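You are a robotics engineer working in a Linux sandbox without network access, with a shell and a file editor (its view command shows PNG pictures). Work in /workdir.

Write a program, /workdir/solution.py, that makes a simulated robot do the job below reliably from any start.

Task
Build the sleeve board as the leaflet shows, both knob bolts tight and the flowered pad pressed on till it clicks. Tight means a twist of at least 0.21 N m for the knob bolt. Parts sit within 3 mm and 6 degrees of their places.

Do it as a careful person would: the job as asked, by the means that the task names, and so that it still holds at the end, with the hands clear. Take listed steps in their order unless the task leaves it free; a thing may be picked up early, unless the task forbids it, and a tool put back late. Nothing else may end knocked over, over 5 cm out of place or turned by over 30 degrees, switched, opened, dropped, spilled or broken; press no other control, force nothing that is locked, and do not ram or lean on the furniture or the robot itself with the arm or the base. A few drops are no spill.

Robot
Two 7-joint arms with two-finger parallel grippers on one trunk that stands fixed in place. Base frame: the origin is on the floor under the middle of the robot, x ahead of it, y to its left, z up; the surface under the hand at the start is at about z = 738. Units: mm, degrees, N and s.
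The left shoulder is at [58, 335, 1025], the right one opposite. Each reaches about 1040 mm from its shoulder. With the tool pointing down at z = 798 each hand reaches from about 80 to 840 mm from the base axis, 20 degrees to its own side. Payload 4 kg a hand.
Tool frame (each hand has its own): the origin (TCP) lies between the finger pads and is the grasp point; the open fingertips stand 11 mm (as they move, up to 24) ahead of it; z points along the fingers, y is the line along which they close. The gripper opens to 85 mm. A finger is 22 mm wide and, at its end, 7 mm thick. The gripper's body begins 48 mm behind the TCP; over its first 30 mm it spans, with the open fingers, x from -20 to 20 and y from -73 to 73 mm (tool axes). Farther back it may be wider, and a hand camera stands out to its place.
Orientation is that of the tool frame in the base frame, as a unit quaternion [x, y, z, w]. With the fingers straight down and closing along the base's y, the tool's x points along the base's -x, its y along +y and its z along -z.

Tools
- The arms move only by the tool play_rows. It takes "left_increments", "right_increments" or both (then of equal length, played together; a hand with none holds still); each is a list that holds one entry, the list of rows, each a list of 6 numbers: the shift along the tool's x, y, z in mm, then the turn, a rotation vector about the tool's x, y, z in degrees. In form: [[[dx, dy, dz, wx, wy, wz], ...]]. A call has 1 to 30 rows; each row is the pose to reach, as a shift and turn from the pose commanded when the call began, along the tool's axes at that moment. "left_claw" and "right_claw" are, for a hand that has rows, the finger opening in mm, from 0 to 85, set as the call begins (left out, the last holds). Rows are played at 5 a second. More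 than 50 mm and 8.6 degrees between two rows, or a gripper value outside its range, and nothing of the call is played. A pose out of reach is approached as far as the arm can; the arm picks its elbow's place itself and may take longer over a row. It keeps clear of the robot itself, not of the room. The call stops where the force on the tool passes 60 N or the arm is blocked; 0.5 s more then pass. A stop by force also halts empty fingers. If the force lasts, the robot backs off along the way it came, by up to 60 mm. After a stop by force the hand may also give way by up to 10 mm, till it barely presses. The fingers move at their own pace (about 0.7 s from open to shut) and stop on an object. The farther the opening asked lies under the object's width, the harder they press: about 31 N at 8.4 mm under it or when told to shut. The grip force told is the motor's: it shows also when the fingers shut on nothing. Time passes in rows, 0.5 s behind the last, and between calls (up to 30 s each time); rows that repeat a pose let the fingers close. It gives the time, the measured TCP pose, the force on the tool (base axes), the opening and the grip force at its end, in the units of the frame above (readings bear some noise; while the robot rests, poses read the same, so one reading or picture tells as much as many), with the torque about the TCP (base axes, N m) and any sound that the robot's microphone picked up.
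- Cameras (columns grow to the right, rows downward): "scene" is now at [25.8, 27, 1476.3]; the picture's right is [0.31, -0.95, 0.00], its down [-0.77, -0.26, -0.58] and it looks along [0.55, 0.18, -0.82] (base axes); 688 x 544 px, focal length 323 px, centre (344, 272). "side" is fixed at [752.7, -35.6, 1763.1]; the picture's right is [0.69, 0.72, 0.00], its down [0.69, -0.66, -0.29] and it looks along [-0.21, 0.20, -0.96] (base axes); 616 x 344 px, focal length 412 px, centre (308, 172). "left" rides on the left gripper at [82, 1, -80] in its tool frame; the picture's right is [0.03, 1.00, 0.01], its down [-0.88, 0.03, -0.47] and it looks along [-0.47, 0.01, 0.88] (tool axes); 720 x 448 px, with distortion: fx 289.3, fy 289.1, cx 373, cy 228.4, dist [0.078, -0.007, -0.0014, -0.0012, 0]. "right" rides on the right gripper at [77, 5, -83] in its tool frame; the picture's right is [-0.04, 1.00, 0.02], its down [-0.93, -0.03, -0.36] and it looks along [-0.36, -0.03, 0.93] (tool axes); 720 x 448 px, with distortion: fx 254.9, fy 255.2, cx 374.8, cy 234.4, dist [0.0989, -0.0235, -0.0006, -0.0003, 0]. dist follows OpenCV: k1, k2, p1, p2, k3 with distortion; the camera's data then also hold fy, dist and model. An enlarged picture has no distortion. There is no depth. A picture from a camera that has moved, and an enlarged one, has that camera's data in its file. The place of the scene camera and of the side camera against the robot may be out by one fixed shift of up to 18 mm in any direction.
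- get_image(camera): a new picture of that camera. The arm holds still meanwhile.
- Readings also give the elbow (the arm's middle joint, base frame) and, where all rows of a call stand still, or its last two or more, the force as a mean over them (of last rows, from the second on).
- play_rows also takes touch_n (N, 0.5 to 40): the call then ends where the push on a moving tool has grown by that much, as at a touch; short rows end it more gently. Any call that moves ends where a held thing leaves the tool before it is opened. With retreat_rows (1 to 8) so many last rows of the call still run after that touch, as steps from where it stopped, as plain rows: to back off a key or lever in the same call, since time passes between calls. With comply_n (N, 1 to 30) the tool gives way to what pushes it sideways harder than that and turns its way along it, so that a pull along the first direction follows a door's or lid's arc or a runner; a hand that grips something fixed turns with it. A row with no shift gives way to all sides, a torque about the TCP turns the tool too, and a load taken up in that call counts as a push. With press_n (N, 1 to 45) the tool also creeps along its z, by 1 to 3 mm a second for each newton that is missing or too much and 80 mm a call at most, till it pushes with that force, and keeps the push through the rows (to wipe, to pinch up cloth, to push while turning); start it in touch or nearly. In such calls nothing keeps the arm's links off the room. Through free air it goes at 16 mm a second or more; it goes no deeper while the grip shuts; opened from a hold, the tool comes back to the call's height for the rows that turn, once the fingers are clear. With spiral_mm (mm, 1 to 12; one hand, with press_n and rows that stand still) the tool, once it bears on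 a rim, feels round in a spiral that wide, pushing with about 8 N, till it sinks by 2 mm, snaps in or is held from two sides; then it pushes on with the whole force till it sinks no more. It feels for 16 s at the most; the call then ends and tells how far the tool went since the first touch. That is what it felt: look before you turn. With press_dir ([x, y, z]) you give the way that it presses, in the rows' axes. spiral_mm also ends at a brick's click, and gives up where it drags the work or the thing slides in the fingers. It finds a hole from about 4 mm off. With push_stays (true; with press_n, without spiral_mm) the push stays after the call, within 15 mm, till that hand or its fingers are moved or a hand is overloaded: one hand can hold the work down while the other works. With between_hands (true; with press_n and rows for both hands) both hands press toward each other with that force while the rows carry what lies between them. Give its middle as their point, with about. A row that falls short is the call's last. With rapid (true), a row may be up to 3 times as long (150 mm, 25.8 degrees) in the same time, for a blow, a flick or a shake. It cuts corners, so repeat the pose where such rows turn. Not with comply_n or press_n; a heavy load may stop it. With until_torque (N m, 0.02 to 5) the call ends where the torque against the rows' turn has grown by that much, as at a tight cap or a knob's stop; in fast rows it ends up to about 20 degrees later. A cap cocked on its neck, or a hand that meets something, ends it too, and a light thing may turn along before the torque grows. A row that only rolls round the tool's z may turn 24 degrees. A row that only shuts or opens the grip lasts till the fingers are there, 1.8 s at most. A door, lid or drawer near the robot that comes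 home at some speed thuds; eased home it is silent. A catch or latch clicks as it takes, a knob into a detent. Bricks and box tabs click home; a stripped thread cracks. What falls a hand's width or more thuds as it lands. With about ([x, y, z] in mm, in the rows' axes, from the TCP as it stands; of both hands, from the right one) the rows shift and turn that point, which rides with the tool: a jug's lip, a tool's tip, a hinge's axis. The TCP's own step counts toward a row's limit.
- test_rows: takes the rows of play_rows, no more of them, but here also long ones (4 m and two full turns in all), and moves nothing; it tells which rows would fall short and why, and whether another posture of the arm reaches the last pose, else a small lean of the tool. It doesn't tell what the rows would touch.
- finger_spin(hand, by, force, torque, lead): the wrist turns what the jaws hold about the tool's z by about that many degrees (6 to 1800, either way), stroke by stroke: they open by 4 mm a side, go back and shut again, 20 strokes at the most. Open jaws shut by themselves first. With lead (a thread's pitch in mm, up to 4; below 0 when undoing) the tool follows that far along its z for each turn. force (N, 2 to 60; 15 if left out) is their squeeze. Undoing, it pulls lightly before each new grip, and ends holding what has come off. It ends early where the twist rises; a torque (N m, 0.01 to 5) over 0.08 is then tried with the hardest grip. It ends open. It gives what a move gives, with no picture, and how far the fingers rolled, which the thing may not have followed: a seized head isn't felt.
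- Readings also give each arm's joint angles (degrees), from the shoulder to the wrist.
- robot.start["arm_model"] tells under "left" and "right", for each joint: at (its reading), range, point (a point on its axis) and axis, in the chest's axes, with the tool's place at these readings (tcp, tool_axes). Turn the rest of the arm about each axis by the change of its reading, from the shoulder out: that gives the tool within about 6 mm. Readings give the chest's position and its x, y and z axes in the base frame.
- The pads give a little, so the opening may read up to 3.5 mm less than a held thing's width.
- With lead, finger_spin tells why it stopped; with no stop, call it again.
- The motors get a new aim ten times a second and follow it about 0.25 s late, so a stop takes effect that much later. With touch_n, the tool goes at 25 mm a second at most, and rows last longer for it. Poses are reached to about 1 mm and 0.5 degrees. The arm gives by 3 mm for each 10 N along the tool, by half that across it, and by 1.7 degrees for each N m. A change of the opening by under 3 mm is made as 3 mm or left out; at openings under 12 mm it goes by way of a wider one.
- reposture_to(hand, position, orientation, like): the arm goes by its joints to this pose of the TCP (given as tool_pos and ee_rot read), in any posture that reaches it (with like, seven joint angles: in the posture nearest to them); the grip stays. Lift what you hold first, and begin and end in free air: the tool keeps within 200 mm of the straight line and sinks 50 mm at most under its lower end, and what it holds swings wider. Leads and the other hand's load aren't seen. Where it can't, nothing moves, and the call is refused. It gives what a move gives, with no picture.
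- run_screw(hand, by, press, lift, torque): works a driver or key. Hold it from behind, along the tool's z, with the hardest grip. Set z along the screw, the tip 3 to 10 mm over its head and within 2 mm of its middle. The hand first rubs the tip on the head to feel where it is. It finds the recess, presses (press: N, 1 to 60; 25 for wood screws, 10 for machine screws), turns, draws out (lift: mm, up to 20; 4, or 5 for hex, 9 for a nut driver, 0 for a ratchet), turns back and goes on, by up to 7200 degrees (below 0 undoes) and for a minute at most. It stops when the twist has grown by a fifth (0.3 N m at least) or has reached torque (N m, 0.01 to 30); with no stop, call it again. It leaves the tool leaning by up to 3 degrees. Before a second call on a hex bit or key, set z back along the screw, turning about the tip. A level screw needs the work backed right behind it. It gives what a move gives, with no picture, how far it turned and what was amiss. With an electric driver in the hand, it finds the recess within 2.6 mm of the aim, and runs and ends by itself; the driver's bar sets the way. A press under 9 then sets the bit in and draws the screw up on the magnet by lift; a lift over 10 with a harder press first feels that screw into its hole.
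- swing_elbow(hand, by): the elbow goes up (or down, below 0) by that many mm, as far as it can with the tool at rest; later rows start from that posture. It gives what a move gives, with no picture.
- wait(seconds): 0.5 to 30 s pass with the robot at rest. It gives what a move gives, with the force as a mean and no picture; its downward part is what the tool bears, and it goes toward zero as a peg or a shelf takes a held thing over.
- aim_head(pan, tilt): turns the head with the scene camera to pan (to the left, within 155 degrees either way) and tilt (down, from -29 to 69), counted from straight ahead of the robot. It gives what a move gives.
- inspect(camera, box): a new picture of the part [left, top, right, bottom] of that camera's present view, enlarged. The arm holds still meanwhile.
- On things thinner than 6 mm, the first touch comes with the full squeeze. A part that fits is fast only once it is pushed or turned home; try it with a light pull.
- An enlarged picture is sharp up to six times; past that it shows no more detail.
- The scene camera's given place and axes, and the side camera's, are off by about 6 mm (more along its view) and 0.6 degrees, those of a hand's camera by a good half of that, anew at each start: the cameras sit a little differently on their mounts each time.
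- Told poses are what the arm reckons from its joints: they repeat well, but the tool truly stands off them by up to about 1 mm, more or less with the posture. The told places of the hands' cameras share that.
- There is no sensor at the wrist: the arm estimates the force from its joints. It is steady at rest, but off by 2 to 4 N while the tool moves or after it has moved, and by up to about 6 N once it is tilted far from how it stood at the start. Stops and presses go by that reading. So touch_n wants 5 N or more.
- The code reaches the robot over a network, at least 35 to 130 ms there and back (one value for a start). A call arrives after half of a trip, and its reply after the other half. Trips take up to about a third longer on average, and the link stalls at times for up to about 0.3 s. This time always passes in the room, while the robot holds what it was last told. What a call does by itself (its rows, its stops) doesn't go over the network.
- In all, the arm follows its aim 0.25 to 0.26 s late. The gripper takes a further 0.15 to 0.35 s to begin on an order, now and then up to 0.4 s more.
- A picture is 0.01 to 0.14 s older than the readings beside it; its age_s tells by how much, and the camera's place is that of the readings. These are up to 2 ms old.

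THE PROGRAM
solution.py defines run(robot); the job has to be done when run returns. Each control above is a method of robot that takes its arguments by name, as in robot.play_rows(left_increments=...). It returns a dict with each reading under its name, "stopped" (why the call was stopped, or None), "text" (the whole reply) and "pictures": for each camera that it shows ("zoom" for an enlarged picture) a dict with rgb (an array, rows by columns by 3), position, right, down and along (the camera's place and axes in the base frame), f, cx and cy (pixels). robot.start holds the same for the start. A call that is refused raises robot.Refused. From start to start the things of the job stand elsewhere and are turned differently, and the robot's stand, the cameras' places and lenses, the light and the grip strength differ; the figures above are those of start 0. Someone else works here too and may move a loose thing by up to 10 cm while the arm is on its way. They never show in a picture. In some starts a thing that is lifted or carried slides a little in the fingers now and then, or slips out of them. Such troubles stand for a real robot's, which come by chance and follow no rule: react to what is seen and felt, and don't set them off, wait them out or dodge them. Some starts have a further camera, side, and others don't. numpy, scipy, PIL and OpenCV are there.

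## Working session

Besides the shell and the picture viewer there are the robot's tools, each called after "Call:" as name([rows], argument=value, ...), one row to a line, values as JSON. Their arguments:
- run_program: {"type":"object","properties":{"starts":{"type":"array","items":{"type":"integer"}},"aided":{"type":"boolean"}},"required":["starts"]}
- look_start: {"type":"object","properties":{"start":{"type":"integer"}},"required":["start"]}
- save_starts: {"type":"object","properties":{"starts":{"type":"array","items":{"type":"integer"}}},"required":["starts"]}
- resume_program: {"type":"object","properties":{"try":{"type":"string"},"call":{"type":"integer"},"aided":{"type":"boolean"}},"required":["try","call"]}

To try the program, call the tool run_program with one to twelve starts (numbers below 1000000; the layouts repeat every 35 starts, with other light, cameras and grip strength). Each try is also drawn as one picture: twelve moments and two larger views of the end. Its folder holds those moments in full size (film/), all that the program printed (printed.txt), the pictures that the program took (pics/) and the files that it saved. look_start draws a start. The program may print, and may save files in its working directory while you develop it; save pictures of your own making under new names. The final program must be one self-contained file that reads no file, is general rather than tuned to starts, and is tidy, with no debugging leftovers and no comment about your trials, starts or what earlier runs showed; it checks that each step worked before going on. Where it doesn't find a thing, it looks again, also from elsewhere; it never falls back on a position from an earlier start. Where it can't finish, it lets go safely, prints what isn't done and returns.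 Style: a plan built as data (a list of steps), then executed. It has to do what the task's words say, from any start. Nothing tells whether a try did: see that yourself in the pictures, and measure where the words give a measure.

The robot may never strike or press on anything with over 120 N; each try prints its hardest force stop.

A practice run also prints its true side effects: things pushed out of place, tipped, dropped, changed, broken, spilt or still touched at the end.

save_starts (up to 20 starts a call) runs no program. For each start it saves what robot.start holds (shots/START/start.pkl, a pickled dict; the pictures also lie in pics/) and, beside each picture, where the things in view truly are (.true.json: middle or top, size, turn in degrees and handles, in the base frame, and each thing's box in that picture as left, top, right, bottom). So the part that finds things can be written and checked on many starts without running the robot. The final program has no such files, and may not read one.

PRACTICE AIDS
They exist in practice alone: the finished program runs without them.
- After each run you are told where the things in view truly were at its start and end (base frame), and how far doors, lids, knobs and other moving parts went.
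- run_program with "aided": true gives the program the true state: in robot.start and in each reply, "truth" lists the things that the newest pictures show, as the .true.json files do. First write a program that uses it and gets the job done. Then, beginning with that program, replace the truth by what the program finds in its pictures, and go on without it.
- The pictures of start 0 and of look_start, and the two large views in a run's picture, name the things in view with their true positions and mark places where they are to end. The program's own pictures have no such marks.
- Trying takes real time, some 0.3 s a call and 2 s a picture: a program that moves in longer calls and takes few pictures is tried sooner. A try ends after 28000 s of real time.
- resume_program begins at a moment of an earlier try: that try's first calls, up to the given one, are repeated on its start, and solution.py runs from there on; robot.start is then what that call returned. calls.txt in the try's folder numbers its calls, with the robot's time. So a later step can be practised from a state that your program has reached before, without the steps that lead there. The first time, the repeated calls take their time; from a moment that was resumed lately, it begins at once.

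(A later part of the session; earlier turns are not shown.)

```bash
cd /workdir && cat src/10_math.py src/20_shapes.py src/30_fit.py
```

```text
"""Builds the sleeve board: dowels, riser, dowels, board, washers, knob bolts, pad.

Every part has a wire model that is fitted to the edges in the pictures. The job is the list
PLAN at the end of this file; each step is carried out, checked and, if need be, tried again.
Lengths are in mm, angles in degrees, poses are 4 x 4 matrices in the robot's base frame.
"""
import functools
import itertools
from dataclasses import dataclass

import cv2
import numpy as np
from scipy.spatial import ConvexHull
from scipy.spatial.transform import Rotation

X, Y, Z = np.eye(3)


class Trouble(Exception):
    """A step went otherwise than planned; it may be tried again."""


# ---------------------------------------------------------------- geometry

def norm(v):
    return np.linalg.norm(v, axis=-1)


def unit(v):
    v = np.asarray(v, float)
    return v / np.maximum(norm(v), 1e-9)[..., None]


def rot(vector):
    return cv2.Rodrigues(np.radians(np.asarray(vector, float)))[0]


def rotvec(R):
    return Rotation.from_matrix(R[:3, :3]).as_rotvec(degrees=True)


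def pose(R=np.eye(3), p=(0, 0, 0)):
    T = np.eye(4)
    T[:3, :3], T[:3, 3] = R, p
    return T


def inverse(T):
    return pose(T[:3, :3].T, -T[:3, :3].T @ T[:3, 3])


def apply(T, points):
    return np.asarray(points, float) @ T[:3, :3].T + T[:3, 3]


def shifted(T, by):
    return pose(T[:3, :3], T[:3, 3] + by)


def turned(T, vector, about):
    """T turned by a rotation vector round the point `about`."""
    R = rot(vector)
    return pose(R, about - R @ about) @ T


def apart(a, b):
    """How much two poses differ; a degree counts as 2 mm."""
    return norm(a[:3, 3] - b[:3, 3]) + 2 * norm(rotvec(inverse(a) @ b))


def heading(v):
    return np.degrees(np.arctan2(v[1], v[0]))


def towards(angle):
    return np.array([np.cos(np.radians(angle)), np.sin(np.radians(angle)), 0])


def wrap(angle):
    return (angle + 180) % 360 - 180


def angle_between(a, b):
    return np.degrees(np.arccos(np.clip(unit(a) @ unit(b), -1, 1)))


def swing(a, b):
    """The shortest turn that takes direction a to direction b."""
    return unit(np.cross(a, b)) * angle_between(a, b)


def flat(x, y, z, yaw=0.0):
    return pose(rot(Z * yaw), (x, y, z))


def downward(yaw, lean=(0, 0, 0)):
    """Tool axes: fingers down, camera side at `yaw`, then leant by a level rotation vector."""
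    return rot(lean) @ rot(Z * yaw) @ np.diag([1.0, -1, -1])


def yaw_and_lean(T):
    lean = swing(-Z, T[:3, 2])
    return heading(rot(-lean) @ T[:3, 0]), lean


def spread(limit, step):
    """Values from -limit to limit, the small ones first."""
    count = int(limit / step + 1e-6)
    return sorted(np.arange(-count, count + 1) * float(step), key=abs)
# ---------------------------------------------------------------- the kit
# Nominal sizes. The whole kit shares one scale, which is measured on the plank. The long parts
# have their origin under the first bolt hole and x along their length, so that in the finished
# board their frames differ only in height.

BOLT_HOLES, DOWEL_HOLES, STUDS = (0, 60), (30, 125), (160, 280)
PLANK_H, RISER_H, BOARD_H, PAD_H, WASHER_H, DOWEL_H = 18, 60, 16, 18, 3, 40
SHAFT_L, KNOB_H, KNOB_R, STUD_H = 90, 16, 15, 8
KNOB = (0, 0, SHAFT_L + KNOB_H / 2)
LYING_BOLT = 82.2   # its axis' angle from the vertical
PAD_ENDS = (89.6, 330.4)
WASHER_POSTS = ((-35, 0, 42), (35, 0, 42))


def circle(x, y, r, corners=24):
    t = np.arange(corners) * 2 * np.pi / corners
    r *= 1 + (np.pi / corners) ** 2 / 3
    return np.c_[x + r * np.cos(t), y + r * np.sin(t)]


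def outline(x0, x1, w0, w1, r0, r1, inset=0.0):
    """A trapezoid from x0 (width w0, corner radius r0) to x1 (w1, r1)."""
    slope = np.arctan2((w0 - w1) / 2, x1 - x0)
    side = []
    for x, r, start, end in ((x1 - r1, r1, 0, np.pi / 2 - slope), (x0 + r0, r0, np.pi / 2 - slope, np.pi)):
        y = w0 / 2 - (x - x0) * np.tan(slope) - r / np.cos(slope)
        t = np.linspace(start, end, 6)
        side.extend(np.c_[x + (r - inset) * np.cos(t), y + (r - inset) * np.sin(t)])
    return np.vstack([side, np.array(side[::-1]) * (1, -1)])


def at_height(xy, z):
    return np.c_[xy, np.full(len(xy), float(z))]


def prism(xy, z0, z1):
    return np.vstack([at_height(xy, z0), at_height(xy, z1)])


def lathed(profile, x=0.0, y=0.0):
    return np.vstack([at_height(circle(x, y, r), z) for z, r in profile])


def box(xs, ys, zs):
    return np.array(list(itertools.product(xs, ys, zs)), float)


class Solid:
    """A convex body. Its silhouette is matched with the pictures if `drawn`."""

    def __init__(self, corners, drawn=True):
        self.corners, self.drawn = corners, drawn
        self.planes = np.unique(ConvexHull(corners).equations.round(4), axis=0)
        self.centre = (corners.min(0) + corners.max(0)) / 2
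        self.radius = norm(corners - self.centre).max()

    def heights(self, points):
        return points @ self.planes[:, :3].T + self.planes[:, 3]

    def hides(self, eye, points, skin):
        """Which lines of sight from `eye` to `points` pass deeper than `skin` through the body."""
        hidden = norm(np.cross(unit(points - eye), self.centre - eye)) < self.radius - skin
        start = self.heights(eye) + skin
        change = self.heights(points[hidden]) + skin - start
        change[np.abs(change) < 1e-9] = 1e-9
        share = -start / change
        enters = np.where(change < 0, share, 0).max(1, initial=0)
        leaves = np.where(change > 0, share, 1).min(1, initial=1)
        hidden[hidden] = enters < leaves
        return hidden


class Shape:
    """Solids, and rings: sharp edges that lie on their upper faces."""

    def __init__(self, solids, rings=(), is_round=False):
        self.solids, self.rings, self.is_round = solids, rings, is_round
        corners = np.vstack([solid.corners for solid in solids])
        self.low, self.high = corners.min(0), corners.max(0)
        self.centre = (self.low + self.high) / 2 * (Z if is_round else 1)
        self.radius = norm(corners - self.centre).max()

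    def cloud(self):
        """Points spread over the surface."""
        spacing = np.clip(self.radius / 25, 3, 12)
        points = []
        for solid in self.solids:
            for a, b, c in solid.corners[ConvexHull(solid.corners).simplices]:
                count = int(max(norm(b - a), norm(c - a), norm(c - b)) / spacing) + 1
                i, j = np.triu_indices(count + 1)
                points.append(a + np.outer(i / count, b - a) + np.outer(1 - j / count, c - a))
        points = np.vstack(points)
        return points[np.unique((points / spacing).round(), axis=0, return_index=True)[1]]


def holes(places, r, z, y=0.0):
    return [at_height(circle(x, y, r), z) for x in places]


def kit_shapes():
    plank = outline(-40, 340, 100.35, 100.35, 15, 15)
    riser = outline(-22, 155.9, 43.7, 43.7, 11.2, 11.2)
    board = outline(-30, 330, 76, 42.2, 18, 18)
    stand = outline(-80, 80, 150, 150, 5, 5)
    pad = [at_height(outline(*PAD_ENDS, 64.6, 41.7, 15.3, 18.8, inset), z)
           for z, inset in ((0, 0), (4, 0), (11.4, 0), (13.9, 0.5), (16.1, 1.9), (17.5, 4.1), (PAD_H, 6.6))]
    stud = ((BOARD_H, 3.75), (BOARD_H + STUD_H - 1.3, 3.75), (BOARD_H + STUD_H - 0.3, 2.75))
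    lobes = circle(0, 0, 1, 40) * (KNOB_R - 1.2 + 1.2 * np.cos(np.arange(40) * np.pi / 4))[:, None]
    knob = np.vstack([prism(lobes, SHAFT_L, SHAFT_L + KNOB_H - 1.2), at_height(0.92 * lobes, SHAFT_L + KNOB_H)])
    return {
        "plank": Shape([Solid(prism(plank, 0, PLANK_H))],
                       [at_height(plank, PLANK_H), *holes(DOWEL_HOLES, 6.15, PLANK_H),
                        *holes(BOLT_HOLES, 5.7, PLANK_H), *holes(BOLT_HOLES, 3.25, PLANK_H)]),
        "riser": Shape([Solid(prism(riser, 0.4, RISER_H - 0.4))],
                       holes(DOWEL_HOLES, 6.45, RISER_H - 0.4) + holes(BOLT_HOLES, 3.8, RISER_H - 0.4)),
        "board": Shape([Solid(prism(board, 0, BOARD_H))] + [Solid(lathed(stud, x)) for x in STUDS],
                       [at_height(board, BOARD_H), *holes(DOWEL_HOLES, 6.15, BOARD_H),
                        *holes(BOLT_HOLES, 3.5, BOARD_H)]),
        "pad": Shape([Solid(np.vstack(pad[1:])), Solid(np.vstack(pad[:2]), False)]),
        "stand": Shape([Solid(prism(stand, 0, 30))]
                       + [Solid(lathed(((30, 6), (z, 6)), x, y), False) for x, y, z in WASHER_POSTS],
                       holes((-60, -20, 20, 60), 6.75, 30, -45) + holes((-35, 35), 3.45, 30, 50.4)),
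        "dowel": Shape([Solid(lathed(((0, 4.6), (1.5, 5.9), (DOWEL_H - 1.5, 5.9), (DOWEL_H, 4.6))))],
                       is_round=True),
        "washer": Shape([Solid(lathed(((0, 12), (WASHER_H, 12))))],
                        holes([0], 12, WASHER_H) + holes([0], 3.35, WASHER_H), True),
        "bolt": Shape([Solid(lathed(((0, 2.3), (0.8, 2.85), (SHAFT_L, 2.85)))), Solid(knob)], is_round=True),
    }


SHAPES = kit_shapes()


@dataclass(eq=False)
class Thing:
    kind: str
    shape: Shape
    pose: np.ndarray
    scale: float = 1.0

    def point(self, local):
        return apply(self.pose, np.asarray(local, float) * self.scale)

    def local(self, points):
        return apply(inverse(self.pose), points) / self.scale

    @property
    def centre(self):
        return self.point(self.shape.centre)

    @property
    def tilt(self):
        return angle_between(self.pose[:3, 2], Z)

    @property
    def lies(self):
        return bool(self.tilt > 15)

    def at(self, new_pose):
        return Thing(self.kind, self.shape, new_pose, self.scale)

    def distance(self, points):
        """A lower bound of each point's distance from the thing, negative inside it."""
        local = self.local(points)
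        gap = norm(np.maximum(np.maximum(self.shape.low - local, local - self.shape.high), 0))
        near = gap < 20
        if near.any():
            exact = np.min([solid.heights(local[near]).max(1) for solid in self.shape.solids], axis=0)
            gap[near] = np.where(gap[near] > 0, np.maximum(exact, gap[near]), exact)
        return gap * self.scale

    def hides(self, eye, points, skin):
        eye, points = self.local(eye), self.local(points)
        return np.any([solid.hides(eye, points, skin) for solid in self.shape.solids], axis=0)


def fingertip(opening):
    """How far the fingertips stand ahead of the tool's origin; they swing on links."""
    return 11 + 0.94 * (np.sqrt(57.15 ** 2 - (opening / 2 - 4.9) ** 2) - 43.04)


def hand_boxes(opening, camera):
    """The gripper and the wrist as (x, y, z) ranges in the tool frame; the camera comes last."""
    tip, half = fingertip(opening), opening / 2
    boxes = []
    for side in (-1, 1):
        boxes += [((-11, 11), (side * half, side * (half + 7.5)), (tip - 19, tip)),
                  ((-12, 12), (side * half, side * (half + 18)), (tip - 40, tip - 19)),
                  ((-19, 19), (side * half, side * (half * 0.6 + 46)), (-50, tip - 40))]
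    boxes += [((-22, 22), (-73, 73), (-82, -50)), ((-42, 42), (-46, 46), (-140, -70)),
              ((-60, -35), (-22, 22), (-110, -62)), ((-46, 85), (-48, 48), (-175, -135)),
              ((-46, 46), (-46, 46), (-350, -175)),
              ((35, camera[0] + 28), (camera[1] - 18, camera[1] + 18), (camera[2] - 40, camera[2] + 8))]
    return np.sort(np.array(boxes, float), axis=2)


@functools.lru_cache(maxsize=None)
def hand_points(opening, camera):
    """Points on the hand's surface, and the room that each needs beyond what the fingertips do."""
    points, margins = [], []
    for ranges in hand_boxes(opening, camera):
        spacing = 3 if ranges[2, 1] > 10 else 6 if ranges[2, 1] > -10 else 12 if ranges[2, 1] > -130 else 25
        grid = box(*(np.linspace(low, high, int((high - low) / spacing) + 2) for low, high in ranges))
        points.append(grid[np.isclose(grid[..., None], ranges).any((1, 2))])
        margins.append(np.full(len(points[-1]), (spacing - 3) / 3))
    return np.vstack(points), np.concatenate(margins)
# ---------------------------------------------------------------- fitting models to pictures

TABLE_GUESS = 738.0   # its height, before it is measured
EDGE = 0.02   # change of log colour per pixel from which an edge counts fully
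OPPONENTS = np.array([[1 / 3, 1 / 3, 1 / 3], [1, 0, -1], [-0.5, 1, -0.5]])   # brightness, redness, greenness


def told_pose(picture):
    u, _, vt = np.linalg.svd(np.c_[picture["right"], picture["down"], picture["along"]])
    return pose(u @ vt, picture["position"])


def sample(image, pixels):
    """The image at pixels (..., 2), interpolated; zero outside."""
    count = pixels.size // 2
    grid = np.resize(pixels.astype(np.float32), (count // 512 + 1, 512, 2))
    found = cv2.remap(image, grid, None, cv2.INTER_LINEAR).reshape(grid.size // 2, -1)
    return found[:count].reshape(*pixels.shape[:-1], found.shape[1])


def along_loop(loop, step, most):
    """Evenly spaced points on a closed line, and its directions there."""
    sides = np.roll(loop, -1, axis=0) - loop
    run = np.r_[0, np.cumsum(norm(sides))]
    count = int(np.clip(run[-1] / step, 10, most))
    along = (np.arange(count) + 0.5) * run[-1] / count
    side = np.searchsorted(run, along) - 1
    return np.array([loop[side] + unit(sides[side]) * (along - run[side])[:, None], unit(sides[side])])


class View:
    """A picture without distortion, and the pose of its camera, good to about `slack` mm."""

    def __init__(self, picture, correction, slack, hands):
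        self.rgb, self.f = picture["rgb"], picture["f"]
        self.middle = np.array([picture["cx"], picture["cy"]]) - 0.5
        self.size = np.array(self.rgb.shape[1::-1])
        self.told = told_pose(picture)
        self.pose = self.told @ correction
        self.slack, self.hands, self.table_colour = slack, hands, None
        smooth = cv2.GaussianBlur(self.rgb.astype(np.float32), (0, 0), 1.0)
        self.colour = cv2.transform(np.log(smooth + 25), OPPONENTS)
        noise = np.median(np.abs(np.diff(self.colour[::7, :, 0])))
        if noise > 0.0025:
            self.colour = cv2.GaussianBlur(self.colour, (0, 0), min(np.sqrt(noise / 0.002 - 1), 1.2))
        xx = yy = xy = 0
        for channel in range(3):
            dx, dy = (cv2.Sobel(self.colour[..., channel], cv2.CV_32F, *order, scale=1 / 8) for order in ((1, 0), (0, 1)))
            xx, yy, xy = xx + dx * dx, yy + dy * dy, xy + dx * dy
        self.directions = np.dstack([xx - yy, 2 * xy]) / (xx + yy + EDGE ** 2)[..., None]
        self.grain = float(np.clip(3.5 * np.percentile(norm(self.directions[::7, ::7]), 40), 0.06, 0.25))

    @property
    def eye(self):
        return self.pose[:3, 3]

    def learn_table_colour(self, spots, others=()):
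        """Takes the most common colour at these spots for that of the table."""
        spots = spots[self.shows(spots, others)]
        if len(spots) < 10:
            raise Trouble("the table is not in view")
        colours = sample(self.colour, self.project(spots[::len(spots) // 600 + 1]))
        alike = norm((colours[:, None] - colours) * (0.5, 1, 1)) < 0.05
        self.table_colour = colours[alike[alike.sum(1).argmax()]].mean(0)

    def project(self, points):
        local = (points - self.eye) @ self.pose[:3, :3]
        return local[..., :2] / np.maximum(local[..., 2:], 5) * self.f + self.middle

    def pixel_size(self, point):
        return max((point - self.eye) @ self.pose[:3, 2], 60) / self.f

    def shows(self, points, others=()):
        """Which points lie in the picture with no hand or other thing in front of them."""
        pixels = self.project(points)
        shown = np.all((pixels > 4) & (pixels < self.size - 5), axis=1)
        for thing in (*self.hands, *others):
            if shown.any():
                shown[shown] = ~thing.hides(self.eye, points[shown], -0.6 if thing.kind == "hand" else 0.7)
        return shown

    def contour(self, thing, others=(), spacing=4, most=300):
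        """Points on the thing's visible edges, and the edges' directions there."""
        loops = [thing.point(ring) for ring in thing.shape.rings]
        for solid in thing.shape.solids:
            if solid.drawn:
                corners = thing.point(solid.corners)
                hull = cv2.convexHull(self.project(corners).astype(np.float32), returnPoints=False)
                loops.append(corners[hull[:, 0]])
        step = spacing * self.pixel_size(thing.centre)
        points, tangents = np.hstack([along_loop(loop, step, most) for loop in loops])
        shown = self.shows(points, [thing, *(other for other in others if other is not thing)])
        return points[shown], tangents[shown]

    def normals(self, points, tangents):
        along = unit(self.project(points + 0.1 * tangents) - self.project(points))
        return np.stack([along[..., 1], -along[..., 0]], axis=-1)

    def agreement(self, points, tangents, blur):
        """From -1 to 1 for each point: whether the picture has an edge there that runs its way."""
        field, pixels = self.directions, self.project(points)
        if blur > 1:
            low = np.clip(pixels.reshape(-1, 2).min(0) - 3 * blur, 0, self.size - 9).astype(int)
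            high = np.clip(pixels.reshape(-1, 2).max(0) + 3 * blur, low + 9, self.size).astype(int)
            field = cv2.GaussianBlur(field[low[1]:high[1], low[0]:high[0]], (0, 0), blur)
            field, pixels = field * np.float32(np.hypot(1, blur / 2.5)), pixels - low
        nx, ny = np.moveaxis(self.normals(points, tangents), -1, 0)
        seen = sample(field, pixels)
        return np.clip(seen[..., 0] * (nx * nx - ny * ny) + seen[..., 1] * 2 * nx * ny, -1, 1)

    def discount(self, thing, others):
        """Takes the edges of a known thing out of further searches."""
        for pixel in self.project(self.contour(thing, others, 1.5, 900)[0]).round().astype(int):
            cv2.circle(self.directions, pixel.tolist(), 3, (0, 0), -1)

    def nearest_edges(self, points, tangents, reach):
        """Searches across the contour: the normals, the edges' offsets in pixels, and their weights."""
        pixels, normals = self.project(points), self.normals(points, tangents)
        steps = np.arange(-np.ceil(reach) - 1, np.ceil(reach) + 1.1, 0.5)
        line = np.clip(pixels[:, None] + normals[:, None] * steps[:, None], 0, self.size - 1)
        profile = sample(self.colour, line)
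        slope = norm(profile[:, 2:] - profile[:, :-2])
        before, here, after = slope[:, :-2], slope[:, 1:-1], slope[:, 2:]
        steps = steps[2:-2]
        merit = (here >= before) * (here >= after) * np.sqrt(here) * np.exp(-0.7 * (steps / reach) ** 2)
        best = np.arange(len(points)), merit.argmax(1)
        bend = np.minimum(before[best] - 2 * here[best] + after[best], -1e-9)
        offsets = steps[best[1]] + np.clip(0.25 * (before[best] - after[best]) / bend, -0.5, 0.5)
        return normals, offsets, (merit[best] > 0) * np.clip(1.4 * here[best] / EDGE - 0.25, 0, 1)


def match(thing, views, others=()):
    """The share of the thing's visible contour that the pictures bear out."""
    found = []
    for view in views:
        points, tangents = view.contour(thing, others, most=70)
        if len(points):
            near = max(1.2, 0.35 / view.pixel_size(thing.centre))
            offsets = view.nearest_edges(points, tangents, 2 * near)[1]
            found.extend((np.abs(offsets) < near) & (view.agreement(points, tangents, 0) > view.grain))
    return float(np.mean(found)) if len(found) > 12 else 0.0


def best_pose(thing, views, poses, tolerance, others=()):
    """Sets the thing to that of several nearby poses whose edges agree best with the pictures."""
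    poses = np.array(poses)
    moves = poses @ inverse(thing.pose)
    scores = []
    for view in views:
        points, tangents = view.contour(thing, others, 8, 70)
        if len(points) > 5:
            turns = moves[:, :3, :3].transpose(0, 2, 1)
            blur = 0.6 * tolerance / view.pixel_size(thing.centre)
            scores.append(view.agreement(points @ turns + moves[:, None, :3, 3], tangents @ turns, blur).mean(1))
    if not scores:
        return 0.0
    scores = np.mean(scores, axis=0)
    thing.pose = poses[scores.argmax()]
    return float(scores.max())


def search(thing, views, reach, turn, others=(), axes=np.eye(3), pivot=None):
    """A search over shifts along the first two `axes` and turns about the third, coarse to fine."""
    a, b, c = axes
    while True:
        step = reach / 4
        turn_step = max(np.degrees(step / thing.shape.radius), turn / 6)
        about = thing.centre if pivot is None else pivot
        turns = [turned(thing.pose, c * angle, about) for angle in spread(turn, turn_step)]
        poses = [shifted(T, a * i + b * j) for T in turns for i in spread(reach, step) for j in spread(reach, step)]
        score = best_pose(thing, views, poses, step, others)
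        if step < 0.7:
            return score
        reach, turn = 1.5 * step, min(turn, 1.5 * turn_step)


@dataclass
class Body:
    """Things that move as one in a fit, and how freely: along and about `axes`, round `pivot`."""
    things: list
    shift: tuple
    turn: tuple
    axes: np.ndarray = None
    pivot: np.ndarray = None


def fit(bodies, views, others=(), reaches=(1.5, 1.0, 0.6, 0.4, 0.3), scale=0.0, mount=(0.0, 0.0), slack=1.0):
    """Moves the bodies till their contours lie on the pictures' edges.

    Each view may move by `slack` times its own. `scale` frees the size of the things, `mount` the seat
    (mm, degrees) of the one camera that took all the views. `reaches` is how far edges are
    sought in each round.
    """
    freedom = np.concatenate([np.r_[body.shift, np.radians(body.turn)] for body in bodies]
                             + [slack * view.slack * np.repeat((1, 0.001), 3) for view in views]
                             + [[mount[0]] * 3, [np.radians(mount[1])] * 3, [scale]])
    first_view = 6 * len(bodies)
    others = list({*others, *(thing for body in bodies for thing in body.things)})
    axes = [np.eye(3) if body.axes is None else body.axes for body in bodies]
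    total = np.zeros(len(freedom))
    for reach in reaches:
        pivots = [body.things[0].centre if body.pivot is None else body.pivot for body in bodies]
        rows, misses, trust, widths = [], [], [], []
        for (v, view), (b, body) in itertools.product(enumerate(views), enumerate(bodies)):
            for thing in body.things:
                points, tangents = view.contour(thing, others)
                if not len(points):
                    continue
                pixels = max(reach / view.pixel_size(points.mean(0)), 1.5 + reach)
                normals, offsets, weights = view.nearest_edges(points, tangents, pixels)
                local = apply(inverse(view.pose), points)
                slant = (normals * local[:, :2]).sum(1) / local[:, 2]
                in_camera = np.c_[normals, -slant] * view.f / local[:, 2:]
                pull, lever = in_camera @ view.pose[:3, :3].T, points - pivots[b]
                row = np.zeros((len(points), len(freedom)))
                row[:, 6 * b:6 * b + 6] = np.c_[pull @ axes[b], np.cross(lever, pull) @ axes[b]]
                row[:, -7:] = np.c_[-in_camera, -np.cross(local, in_camera), (pull * lever).sum(1)]
                row[:, first_view + 6 * v:first_view + 6 * v + 6] = row[:, -7:-1]
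                rows.append(row * freedom)
                misses.append(offsets)
                trust.append(weights)
                widths.append(np.full(len(points), 0.45 * pixels))
        if not rows:
            return
        rows, misses, trust, widths = map(np.concatenate, (rows, misses, trust, widths))
        step = np.zeros(len(freedom))
        for leniency in (2.0, 1.4, 1.0, 1.0):
            weights = trust / (1 + ((misses - rows @ step) / (leniency * widths)) ** 2) ** 2
            step = np.linalg.solve(rows.T @ (rows * weights[:, None]) + np.eye(len(step)),
                                   rows.T @ (weights * misses) - total)
        total += step
        step = step * freedom
        for b, body in enumerate(bodies):
            shift, turn = axes[b] @ step[6 * b:6 * b + 3], axes[b] @ np.degrees(step[6 * b + 3:6 * b + 6])
            for thing in body.things:
                growth = step[-1] * (thing.pose[:3, 3] - pivots[b])
                thing.pose = shifted(turned(thing.pose, turn, pivots[b]), shift + growth)
                thing.scale *= 1 + step[-1]
        for v, view in enumerate(views):
            move = step[first_view + 6 * v:first_view + 6 * v + 6] + step[-7:-1]
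            view.pose = view.pose @ pose(rot(np.degrees(move[3:])), move[:3])


def register(thing, view, reach, others):
    """A copy of the thing, shifted and sized so that it matches one view."""
    copies = [Thing(thing.kind, thing.shape, shifted(thing.pose, (thing.pose[:3, 3] - thing.centre) * growth * (1, 1, 0)),
                    thing.scale * (1 + growth)) for growth in spread(0.09, 0.03)]
    copy = max(copies, key=lambda copy: search(copy, [view], reach, 3, others))
    fit([Body([copy], (5, 5, 0), (0.4, 0.4, 2))], [view], others, (4, 2.5, 1.5, 1, 0.5), scale=0.03, slack=0)
    return copy
```

```bash
cd /workdir && cat src/40_robot.py src/50_bench.py
```

```text
# ---------------------------------------------------------------- the robot

class Camera:
    def __init__(self, rig, name, arm=None):
        self.rig, self.name, self.arm = rig, name, arm
        self.correction = np.eye(4)
        self.read_seat()

    def read_seat(self):
        picture = self.rig.call("get_image", camera=self.name)["pictures"][self.name]
        self.seat = inverse(self.carrier) @ told_pose(picture)
        self.f, self.middle = picture["f"], np.array([picture["cx"], picture["cy"]])
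        self.size = np.array(picture["rgb"].shape[1::-1], float)

    @property
    def carrier(self):
        return self.arm.tool if self.arm else np.eye(4)

    @property
    def pose(self):
        return self.carrier @ self.seat @ self.correction

    def pixels(self, points):
        local = apply(inverse(self.pose), points)
        return local[..., :2] / np.maximum(local[..., 2:], 5) * self.f + self.middle

    def hands(self):
        return [arm.body(with_camera=arm is not self.arm) for arm in self.rig.arms]

    def sees(self, points):
        pixels = self.pixels(points)
        shown = np.all((pixels > 0.03 * self.size) & (pixels < 0.97 * self.size), axis=1)
        for hand in self.hands():
            shown &= ~hand.hides(self.pose[:3, 3], points, 0)
        return shown.mean() > 0.1

    def enlarge(self, corner, size):
        box = [float(v) for v in (*corner, *(corner + size))]
        return self.rig.call("inspect", camera=self.name, box=box)["pictures"]["zoom"]

    def view(self, picture, distance=600.0):
        return View(picture, self.correction, np.hypot(0.2, (distance / 600) ** 2) if self.arm else 0.7, self.hands())

    def frame(self, points, tiles=(1, 1)):
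        """The corner and the tile size of a part of the picture that holds the points."""
        pixels = np.clip(self.pixels(points), 0, self.size)
        share = np.clip((np.ptp(pixels, axis=0) / self.size / tiles).max(), 1 / 6, 1 / max(tiles))
        whole = self.size * share * tiles
        return np.clip((pixels.min(0) + pixels.max(0) - whole) / 2, 0, self.size - whole + 1e-9), self.size * share

    def look(self, points=None, margin=0.0):
        """A view of the points and so much round them; without points, of everything."""
        if points is None:
            return self.view(self.enlarge(np.zeros(2), self.size))
        around = np.vstack([np.atleast_2d(points) + margin * side for side in (X, -X, Y, -Y, Z, -Z)])
        return self.view(self.enlarge(*self.frame(around)), norm(around.mean(0) - self.pose[:3, 3]))

    def mosaic(self, points, tiles=(3, 2)):
        """One sharp view of a wide area, put together from enlargements of equal exposure."""
        corner, size = self.frame(points, tiles)
        whole = self.enlarge(np.zeros(2), self.size)
        parts = [self.enlarge(corner + size * (i, j), size) for j in range(tiles[1]) for i in range(tiles[0])]
        height, width = parts[0]["rgb"].shape[:2]
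        mosaic = {**parts[0], "rgb": np.zeros((height * tiles[1], width * tiles[0], 3), np.uint8)}

        def warped(image, source, target):
            zoom = target["f"] / source["f"]
            shift = [target[c] - 0.5 - zoom * (source[c] - 0.5) for c in ("cx", "cy")]
            return cv2.warpAffine(image, np.c_[np.eye(2) * zoom, shift], target["rgb"].shape[1::-1])

        mosaic["rgb"] = warped(whole["rgb"], whole, mosaic)
        for part in parts:
            model = warped(whole["rgb"], whole, part)
            wanted, given = (cv2.blur(np.float32(image * (model > 0)), (91, 91)) + 1 for image in (model, part["rgb"]))
            tile = np.clip(part["rgb"] * wanted / given + 0.5, 0, 255).astype(np.uint8)
            inside = warped(np.pad(np.full((height - 2, width - 2), 255, np.uint8), 1), part, mosaic) == 255
            mosaic["rgb"][inside] = warped(tile, part, mosaic)[inside]
        return self.view(mosaic)


class Arm:
    WRIST = 309.6                                # from the wrist's centre to the tool's origin
    UPPER, FORE, REACH = 421.0, 314.5, 728.0
    JOINT_GIVE = np.array([0.5] * 4 + [2.0] * 3) * 1e-6    # radians for each N mm
    TOOL_GIVE = np.diag([0.15, 0.15, 0.3])       # mm for each N, in the tool's axes
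    NEUTRAL = np.array([0.0, 25, 0, 90, 0, 65, 0])

    def __init__(self, rig, name):
        self.rig, self.name = rig, name
        self.side = 1 if name == "left" else -1
        model = rig.robot.start["arm_model"][name]
        chest = np.array(rig.state["chest position"])
        self.zero, self.limits = np.array(model["at"]), np.array(model["range"])
        self.points, self.axes = model["point"] + chest, unit(model["axis"])
        self.zero_tool = pose(Rotation.from_matrix(np.transpose(model["tool_axes"])).as_matrix(), model["tcp"] + chest)
        self.shoulder = np.r_[self.points[0, :2], self.points[1, 2]]
        self.camera = Camera(rig, name, self)
        self.held = None
        self.grip = self.taken_at = None         # the held thing in the tool frame; the tool as it took it
        gaze = -57 * self.side
        self.watch = pose(downward(gaze + 180, swing(-Z, 0.65 * towards(gaze) - Z)), (280, 560 * self.side, 1080))
        self.watch_joints = self.follow(between(self.forward(self.NEUTRAL)[0], self.watch, 40, 8), self.NEUTRAL)

    def read(self, what):
        return np.array(self.rig.state[f"{self.name}_{what}"], float)

    @property
    def tool(self):
        return pose(Rotation.from_quat(self.read("ee_rot")).as_matrix(), self.read("tool_pos"))

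    @property
    def joints(self):
        return self.read("joint angles")

    @property
    def force(self):
        return self.read("ft_force")

    @property
    def opening(self):
        return float(np.clip(self.read("opening"), 0, 85))

    def outside(self, opening):
        return hand_points(round(opening), tuple(self.camera.seat[:3, 3].round()))

    def body(self, with_camera=True):
        """The hand and the arm's links, as far as they may stand in a camera's way."""
        boxes = hand_boxes(self.opening, self.camera.seat[:3, 3])[:None if with_camera else -1]
        joints = [-self.WRIST * Z, *apply(inverse(self.tool), [self.read("elbow"), self.shoulder])]
        ball = 62 * unit(box(*[(-1, 0, 1)] * 3))
        links = [np.vstack([a + ball, b + ball]) for a, b in zip(joints, joints[1:])]
        return Thing("hand", Shape([Solid(corners) for corners in [box(*ranges) for ranges in boxes] + links]), self.tool)

    def forward(self, joints):
        """The tool's pose and the Jacobian at these joint angles."""
        R, p, points, axes = np.eye(3), np.zeros(3), [], []
        for point, axis, angle in zip(self.points, self.axes, joints - self.zero):
            points.append(R @ point + p)
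            axes.append(R @ axis)
            R = R @ rot(axis * angle)
            p = points[-1] - R @ point
        tool = pose(R, p) @ self.zero_tool
        return tool, np.c_[np.cross(axes, tool[:3, 3] - points), axes].T

    def follow(self, poses, joints):
        """The joint angles with which the arm would end a way, or None if it cannot go it."""
        joints = joints.copy()
        weight = np.array([1, 1, 1, 300, 300, 300])
        for goal in poses:
            before = joints.copy()
            for _ in range(8):
                tool, jacobian = self.forward(joints)
                miss = np.r_[goal[:3, 3] - tool[:3, 3], np.radians(rotvec(goal @ inverse(tool)))] * weight
                if norm(miss) < 1:
                    break
                jacobian *= weight[:, None]
                joints += np.degrees(jacobian.T @ np.linalg.solve(jacobian @ jacobian.T + 100 * np.eye(6), miss))
            room = np.minimum(joints - self.limits[:, 0], self.limits[:, 1] - joints)
            room_before = np.minimum(before - self.limits[:, 0], self.limits[:, 1] - before)
            if norm(miss) >= 1 or np.any((room < 5) & (room < room_before - 0.1)) or np.abs(joints - before).max() > 35:
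                return None
        return joints

    def to_wrist(self, tools):
        return tools[..., :3, 3] - self.WRIST * tools[..., :3, 2] - self.shoulder

    def strain(self, tools):
        """For each pose: 0 if it is easily reached with the elbow up, 1 at the edge of what can be."""
        span, line = norm(self.to_wrist(tools)), unit(self.to_wrist(tools))
        bend = np.arccos(np.clip((span ** 2 + self.FORE ** 2 - self.UPPER ** 2) / (2 * span * self.FORE), -1, 1))
        forearm = line * np.cos(bend)[:, None] - unit(Z - line * line[:, 2:]) * np.sin(bend)[:, None]
        kink = np.degrees(np.arccos(np.clip((forearm * tools[:, :3, 2]).sum(1), -1, 1)))
        twist = np.abs(wrap(heading(tools[:, :3, 1].T) + 90 - heading(line.T)))
        before_chest = (290 - span * line[:, 0]) / 130 * (line[:, 1] * self.side < 0)
        strains = np.array([(span - 660) / (self.REACH - 660), (350 - span) / 70, (kink - 92) / 18,
                            (twist - 110) / 50, before_chest])
        return np.where(strains.max(0) > 1, np.inf, (np.maximum(strains, 0) ** 2).sum(0))

    def within_reach(self, tool, reach=REACH, nearest=0):
        """The pose, shifted on its level till the wrist is from `nearest` to `reach` off the shoulder."""
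        line = self.to_wrist(tool)
        low, high = np.sqrt(np.maximum(np.square([nearest, reach]) - line[2] ** 2, 0))
        return shifted(tool, (np.clip(norm(line[:2]), low, high) - norm(line[:2])) * unit(line * (1, 1, 0)))

    def give(self):
        """How far the tool yields to a force on it: a matrix of mm for each N."""
        tool, jacobian = self.forward(self.joints)
        return (jacobian[:3] * self.JOINT_GIVE) @ jacobian[:3].T + tool[:3, :3] @ self.TOOL_GIVE @ tool[:3, :3].T

    def play(self, poses, opening=None, **options):
        """Takes the tool through the poses; returns why it was stopped, or None."""
        if opening is not None:
            options[f"{self.name}_claw"] = float(np.clip(opening, 0, 85))
        for first in range(0, len(poses), 21):
            goals = poses[first:first + 21]
            steps = [inverse(self.tool) @ goal for goal in goals]
            rows = [[float(v) for v in (*step[:3, 3], *rotvec(step))] for step in steps]
            stopped = self.rig.call("play_rows", **{f"{self.name}_increments": [rows]}, **options)["stopped"]
            if self.held:
                self.held.pose = self.tool @ self.grip
                if "left the tool" in (stopped or "") or self.opening < 1:
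                    lost, self.held = self.held, None
                    raise Trouble(f"the {lost.kind} slipped out of the fingers")
            if stopped:
                return stopped
            if len(goals) > 5 and apart(self.tool, goals[-1]) > 20:
                raise Trouble(f"the {self.name} arm could not follow its way")
        return None

    def line_to(self, goal, stride=15.0, **options):
        return self.play(between(self.tool, goal, stride, stride / 4), **options)

    def shift(self, by, stride=15.0, **options):
        return self.line_to(shifted(self.tool, by), stride, **options)

    def rise(self, height, stride=10.0):
        way = between(self.tool, shifted(self.tool, Z * height), stride, 8)
        self.play([self.within_reach(T) for T in way])

    def centre_on(self, goal, within=0.3, point=(0, 0, 0), tries=7):
        """Trims the place of a point of the tool; the joints move in small steps, so it takes some tries."""
        for attempt in range(tries):
            miss = apply(goal, point) - apply(self.tool, point)
            if norm(miss * (1, 1, 0.5)) < within * (1 + attempt / tries):
                break
            self.shift(0.7 * miss)

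    def set_fingers(self, opening):
        self.play([self.tool], opening)

    def reposture(self, goal, like):
        self.rig.call("reposture_to", hand=self.name, position=goal[:3, 3].tolist(), like=like.tolist(),
                      orientation=Rotation.from_matrix(goal[:3, :3]).as_quat().tolist())
        if self.held:
            self.held.pose = self.tool @ self.grip


def between(start, goal, stride, turn, long_way=False):
    """Poses from `start` (left out) to `goal`, on a straight line."""
    (yaw, lean), (goal_yaw, goal_lean) = yaw_and_lean(start), yaw_and_lean(goal)
    sweep = wrap(goal_yaw - yaw)
    sweep -= 360 * np.sign(sweep) * long_way
    way = goal[:3, 3] - start[:3, 3]
    count = int(max(norm(way) / stride, (abs(sweep) + norm(goal_lean - lean)) / turn)) + 1
    return [pose(downward(yaw + sweep * t, lean + (goal_lean - lean) * t), start[:3, 3] + way * t)
            for t in np.arange(1, count + 1) / count]


class Rig:
    """The robot with its latest readings."""

    def __init__(self, robot):
        self.robot, self.state, self.sounds = robot, robot.start, []
        self.left, self.right = self.arms = Arm(self, "left"), Arm(self, "right")
        self.head = Camera(self, "scene")

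    def call(self, control, **arguments):
        try:
            reply = getattr(self.robot, control)(**arguments)
        except self.robot.Refused as refusal:
            raise Trouble(f"{control} was refused: {refusal}") from refusal
        if "left_tool_pos" in reply:
            self.state = reply
        if reply.get("heard"):
            self.sounds.append(str(reply["heard"]))
        return reply

    def other(self, arm):
        return self.right if arm is self.left else self.left

    def nearest(self, point):
        return min(self.arms, key=lambda arm: norm(point - arm.shoulder))

    def aim_head(self, pan, tilt):
        self.call("aim_head", pan=pan, tilt=tilt)
        self.head.read_seat()


# ---------------------------------------------------------------- what is where, and ways between

class Bench:
    """The table and the things on it, as far as they are known."""

    def __init__(self, rig):
        self.rig = rig
        self.level, self.scale = TABLE_GUESS, 0.96     # first guesses; both are measured
        self.edges = None                        # of the table top, as lines
        self.things = []
        self.plank = None
        self.seated = {}                         # the parts that sit on the plank, by their seats

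    @property
    def built(self):
        return [self.plank, *self.seated.values()] if self.plank else []

    def loose(self, *kinds):
        return [thing for thing in self.things if thing.kind in kinds and thing not in self.built]

    def besides(self, *things):
        return [other for other in self.things if other not in things]

    @property
    def deck(self):
        """The uppermost of the parts that carry others."""
        return [part for part in self.built if part.kind in ("plank", "riser", "board")][-1]

    def on_work(self, x, z):
        """A pose on the middle line of the work, at a nominal height over the table."""
        return flat(*self.deck.point(X * x)[:2], self.level + z * self.scale, heading(self.deck.pose[:3, 0]))

    def inland(self, points):
        """How far each point is from the table's edge, negative beyond it."""
        return -(points[..., :2] @ self.edges[:, :2].T + self.edges[:, 2]).max(-1)

    def room(self, points, margins=0.0, but=(), table=True):
        """The least distance of the points from the table and from the things, up to 60 mm."""
        margins = np.broadcast_to(margins, len(points))
        least = min(60.0, (points[:, 2] - self.level - margins).min()) if table else 60.0
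        for thing in self.things:
            near = norm(points - thing.centre) < thing.shape.radius + least + margins
            if thing not in but and near.any():
                least = min(least, (thing.distance(points[near]) - margins[near]).min())
        return least

    def hand_room(self, arm, tool, opening, but=()):
        points, margins = arm.outside(opening)
        return self.room(apply(tool, points), margins, but)

    def room_on_way(self, arm, tool, opening, other_arm):
        room = self.hand_room(arm, tool, opening, [arm.held])
        room = min(room, other_arm.distance(apply(tool, arm.outside(opening)[0][::7])).min())
        if arm.held:
            room = min(room, self.room(arm.held.at(tool @ arm.grip).point(arm.held.shape.cloud[::3]), but=[arm.held]))
        return room

    def ways(self, arm, goal):
        """Ways to the goal, the low ones first: straight, then up, across and down."""
        start = arm.tool
        stride, turn = (24, 6) if arm.held else (42, 8)
        spans = norm(arm.to_wrist(np.array([start, goal])))
        for nearer, long_way, height in itertools.product((0, 130), (False, True), (0, 110, 150, 200, 260, 340)):
            stops = [start, *(shifted(T, Z * max(self.level + height - T[2, 3], 0) - X * nearer * (T[0, 3] > 480))
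                              for T in (start, goal)), goal]
            way = [T for i in range(3) for T in between(stops[i], stops[i + 1], stride, turn, long_way and i == 1)]
            yield [arm.within_reach(T, max(715, *spans), min(340, *spans)) for T in way]

    def way_to(self, arm, goal, opening):
        """The first way that has ample room away from its ends, else the roomiest that is free."""
        other_arm, ends = self.rig.other(arm).body(), np.array([arm.tool[:3, 3], goal[:3, 3]])
        at_ends = min(25, *(self.room_on_way(arm, T, opening, other_arm) - 2 for T in (arm.tool, goal)))
        best, least_lack = None, np.inf
        for way in self.ways(arm, goal):
            rooms = np.array([self.room_on_way(arm, T, opening, other_arm) for T in way])
            ample = [min(25 if arm.held else 45, at_ends + 0.15 * norm(ends - T[:3, 3]).min()) for T in way]
            lack = (ample - rooms).max()
            if lack < least_lack - 2 and rooms.min() > min(at_ends, 8) and arm.follow(way, arm.joints) is not None:
                best, least_lack = way, lack
            if least_lack < 2:
                break
        return best

    def travel(self, arm, goal, opening=None):
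        widest = max(arm.opening, opening or 0)
        way = self.way_to(arm, goal, widest)
        if not way:
            self.rest(arm, anew=True)
            way = self.way_to(arm, goal, widest)
        if not way:
            raise Trouble(f"the {arm.name} arm finds no free way")
        if arm.play(way, opening):
            raise Trouble(f"the {arm.name} arm was stopped on its way")

    def rest(self, arm, anew=False):
        """Takes the hand to the side, from where its camera overlooks the table."""
        if apart(arm.tool, arm.watch) > 10:
            way = self.way_to(arm, arm.watch, arm.opening)
            if way:
                arm.play(way)
            else:
                arm.rise(max(arm.watch[2, 3] - arm.tool[2, 3], 0), 25)
        if apart(arm.tool, arm.watch) > 30 or np.abs(arm.joints - arm.watch_joints).max() > (8 if anew else 25):
            arm.reposture(arm.watch, arm.watch_joints)
```

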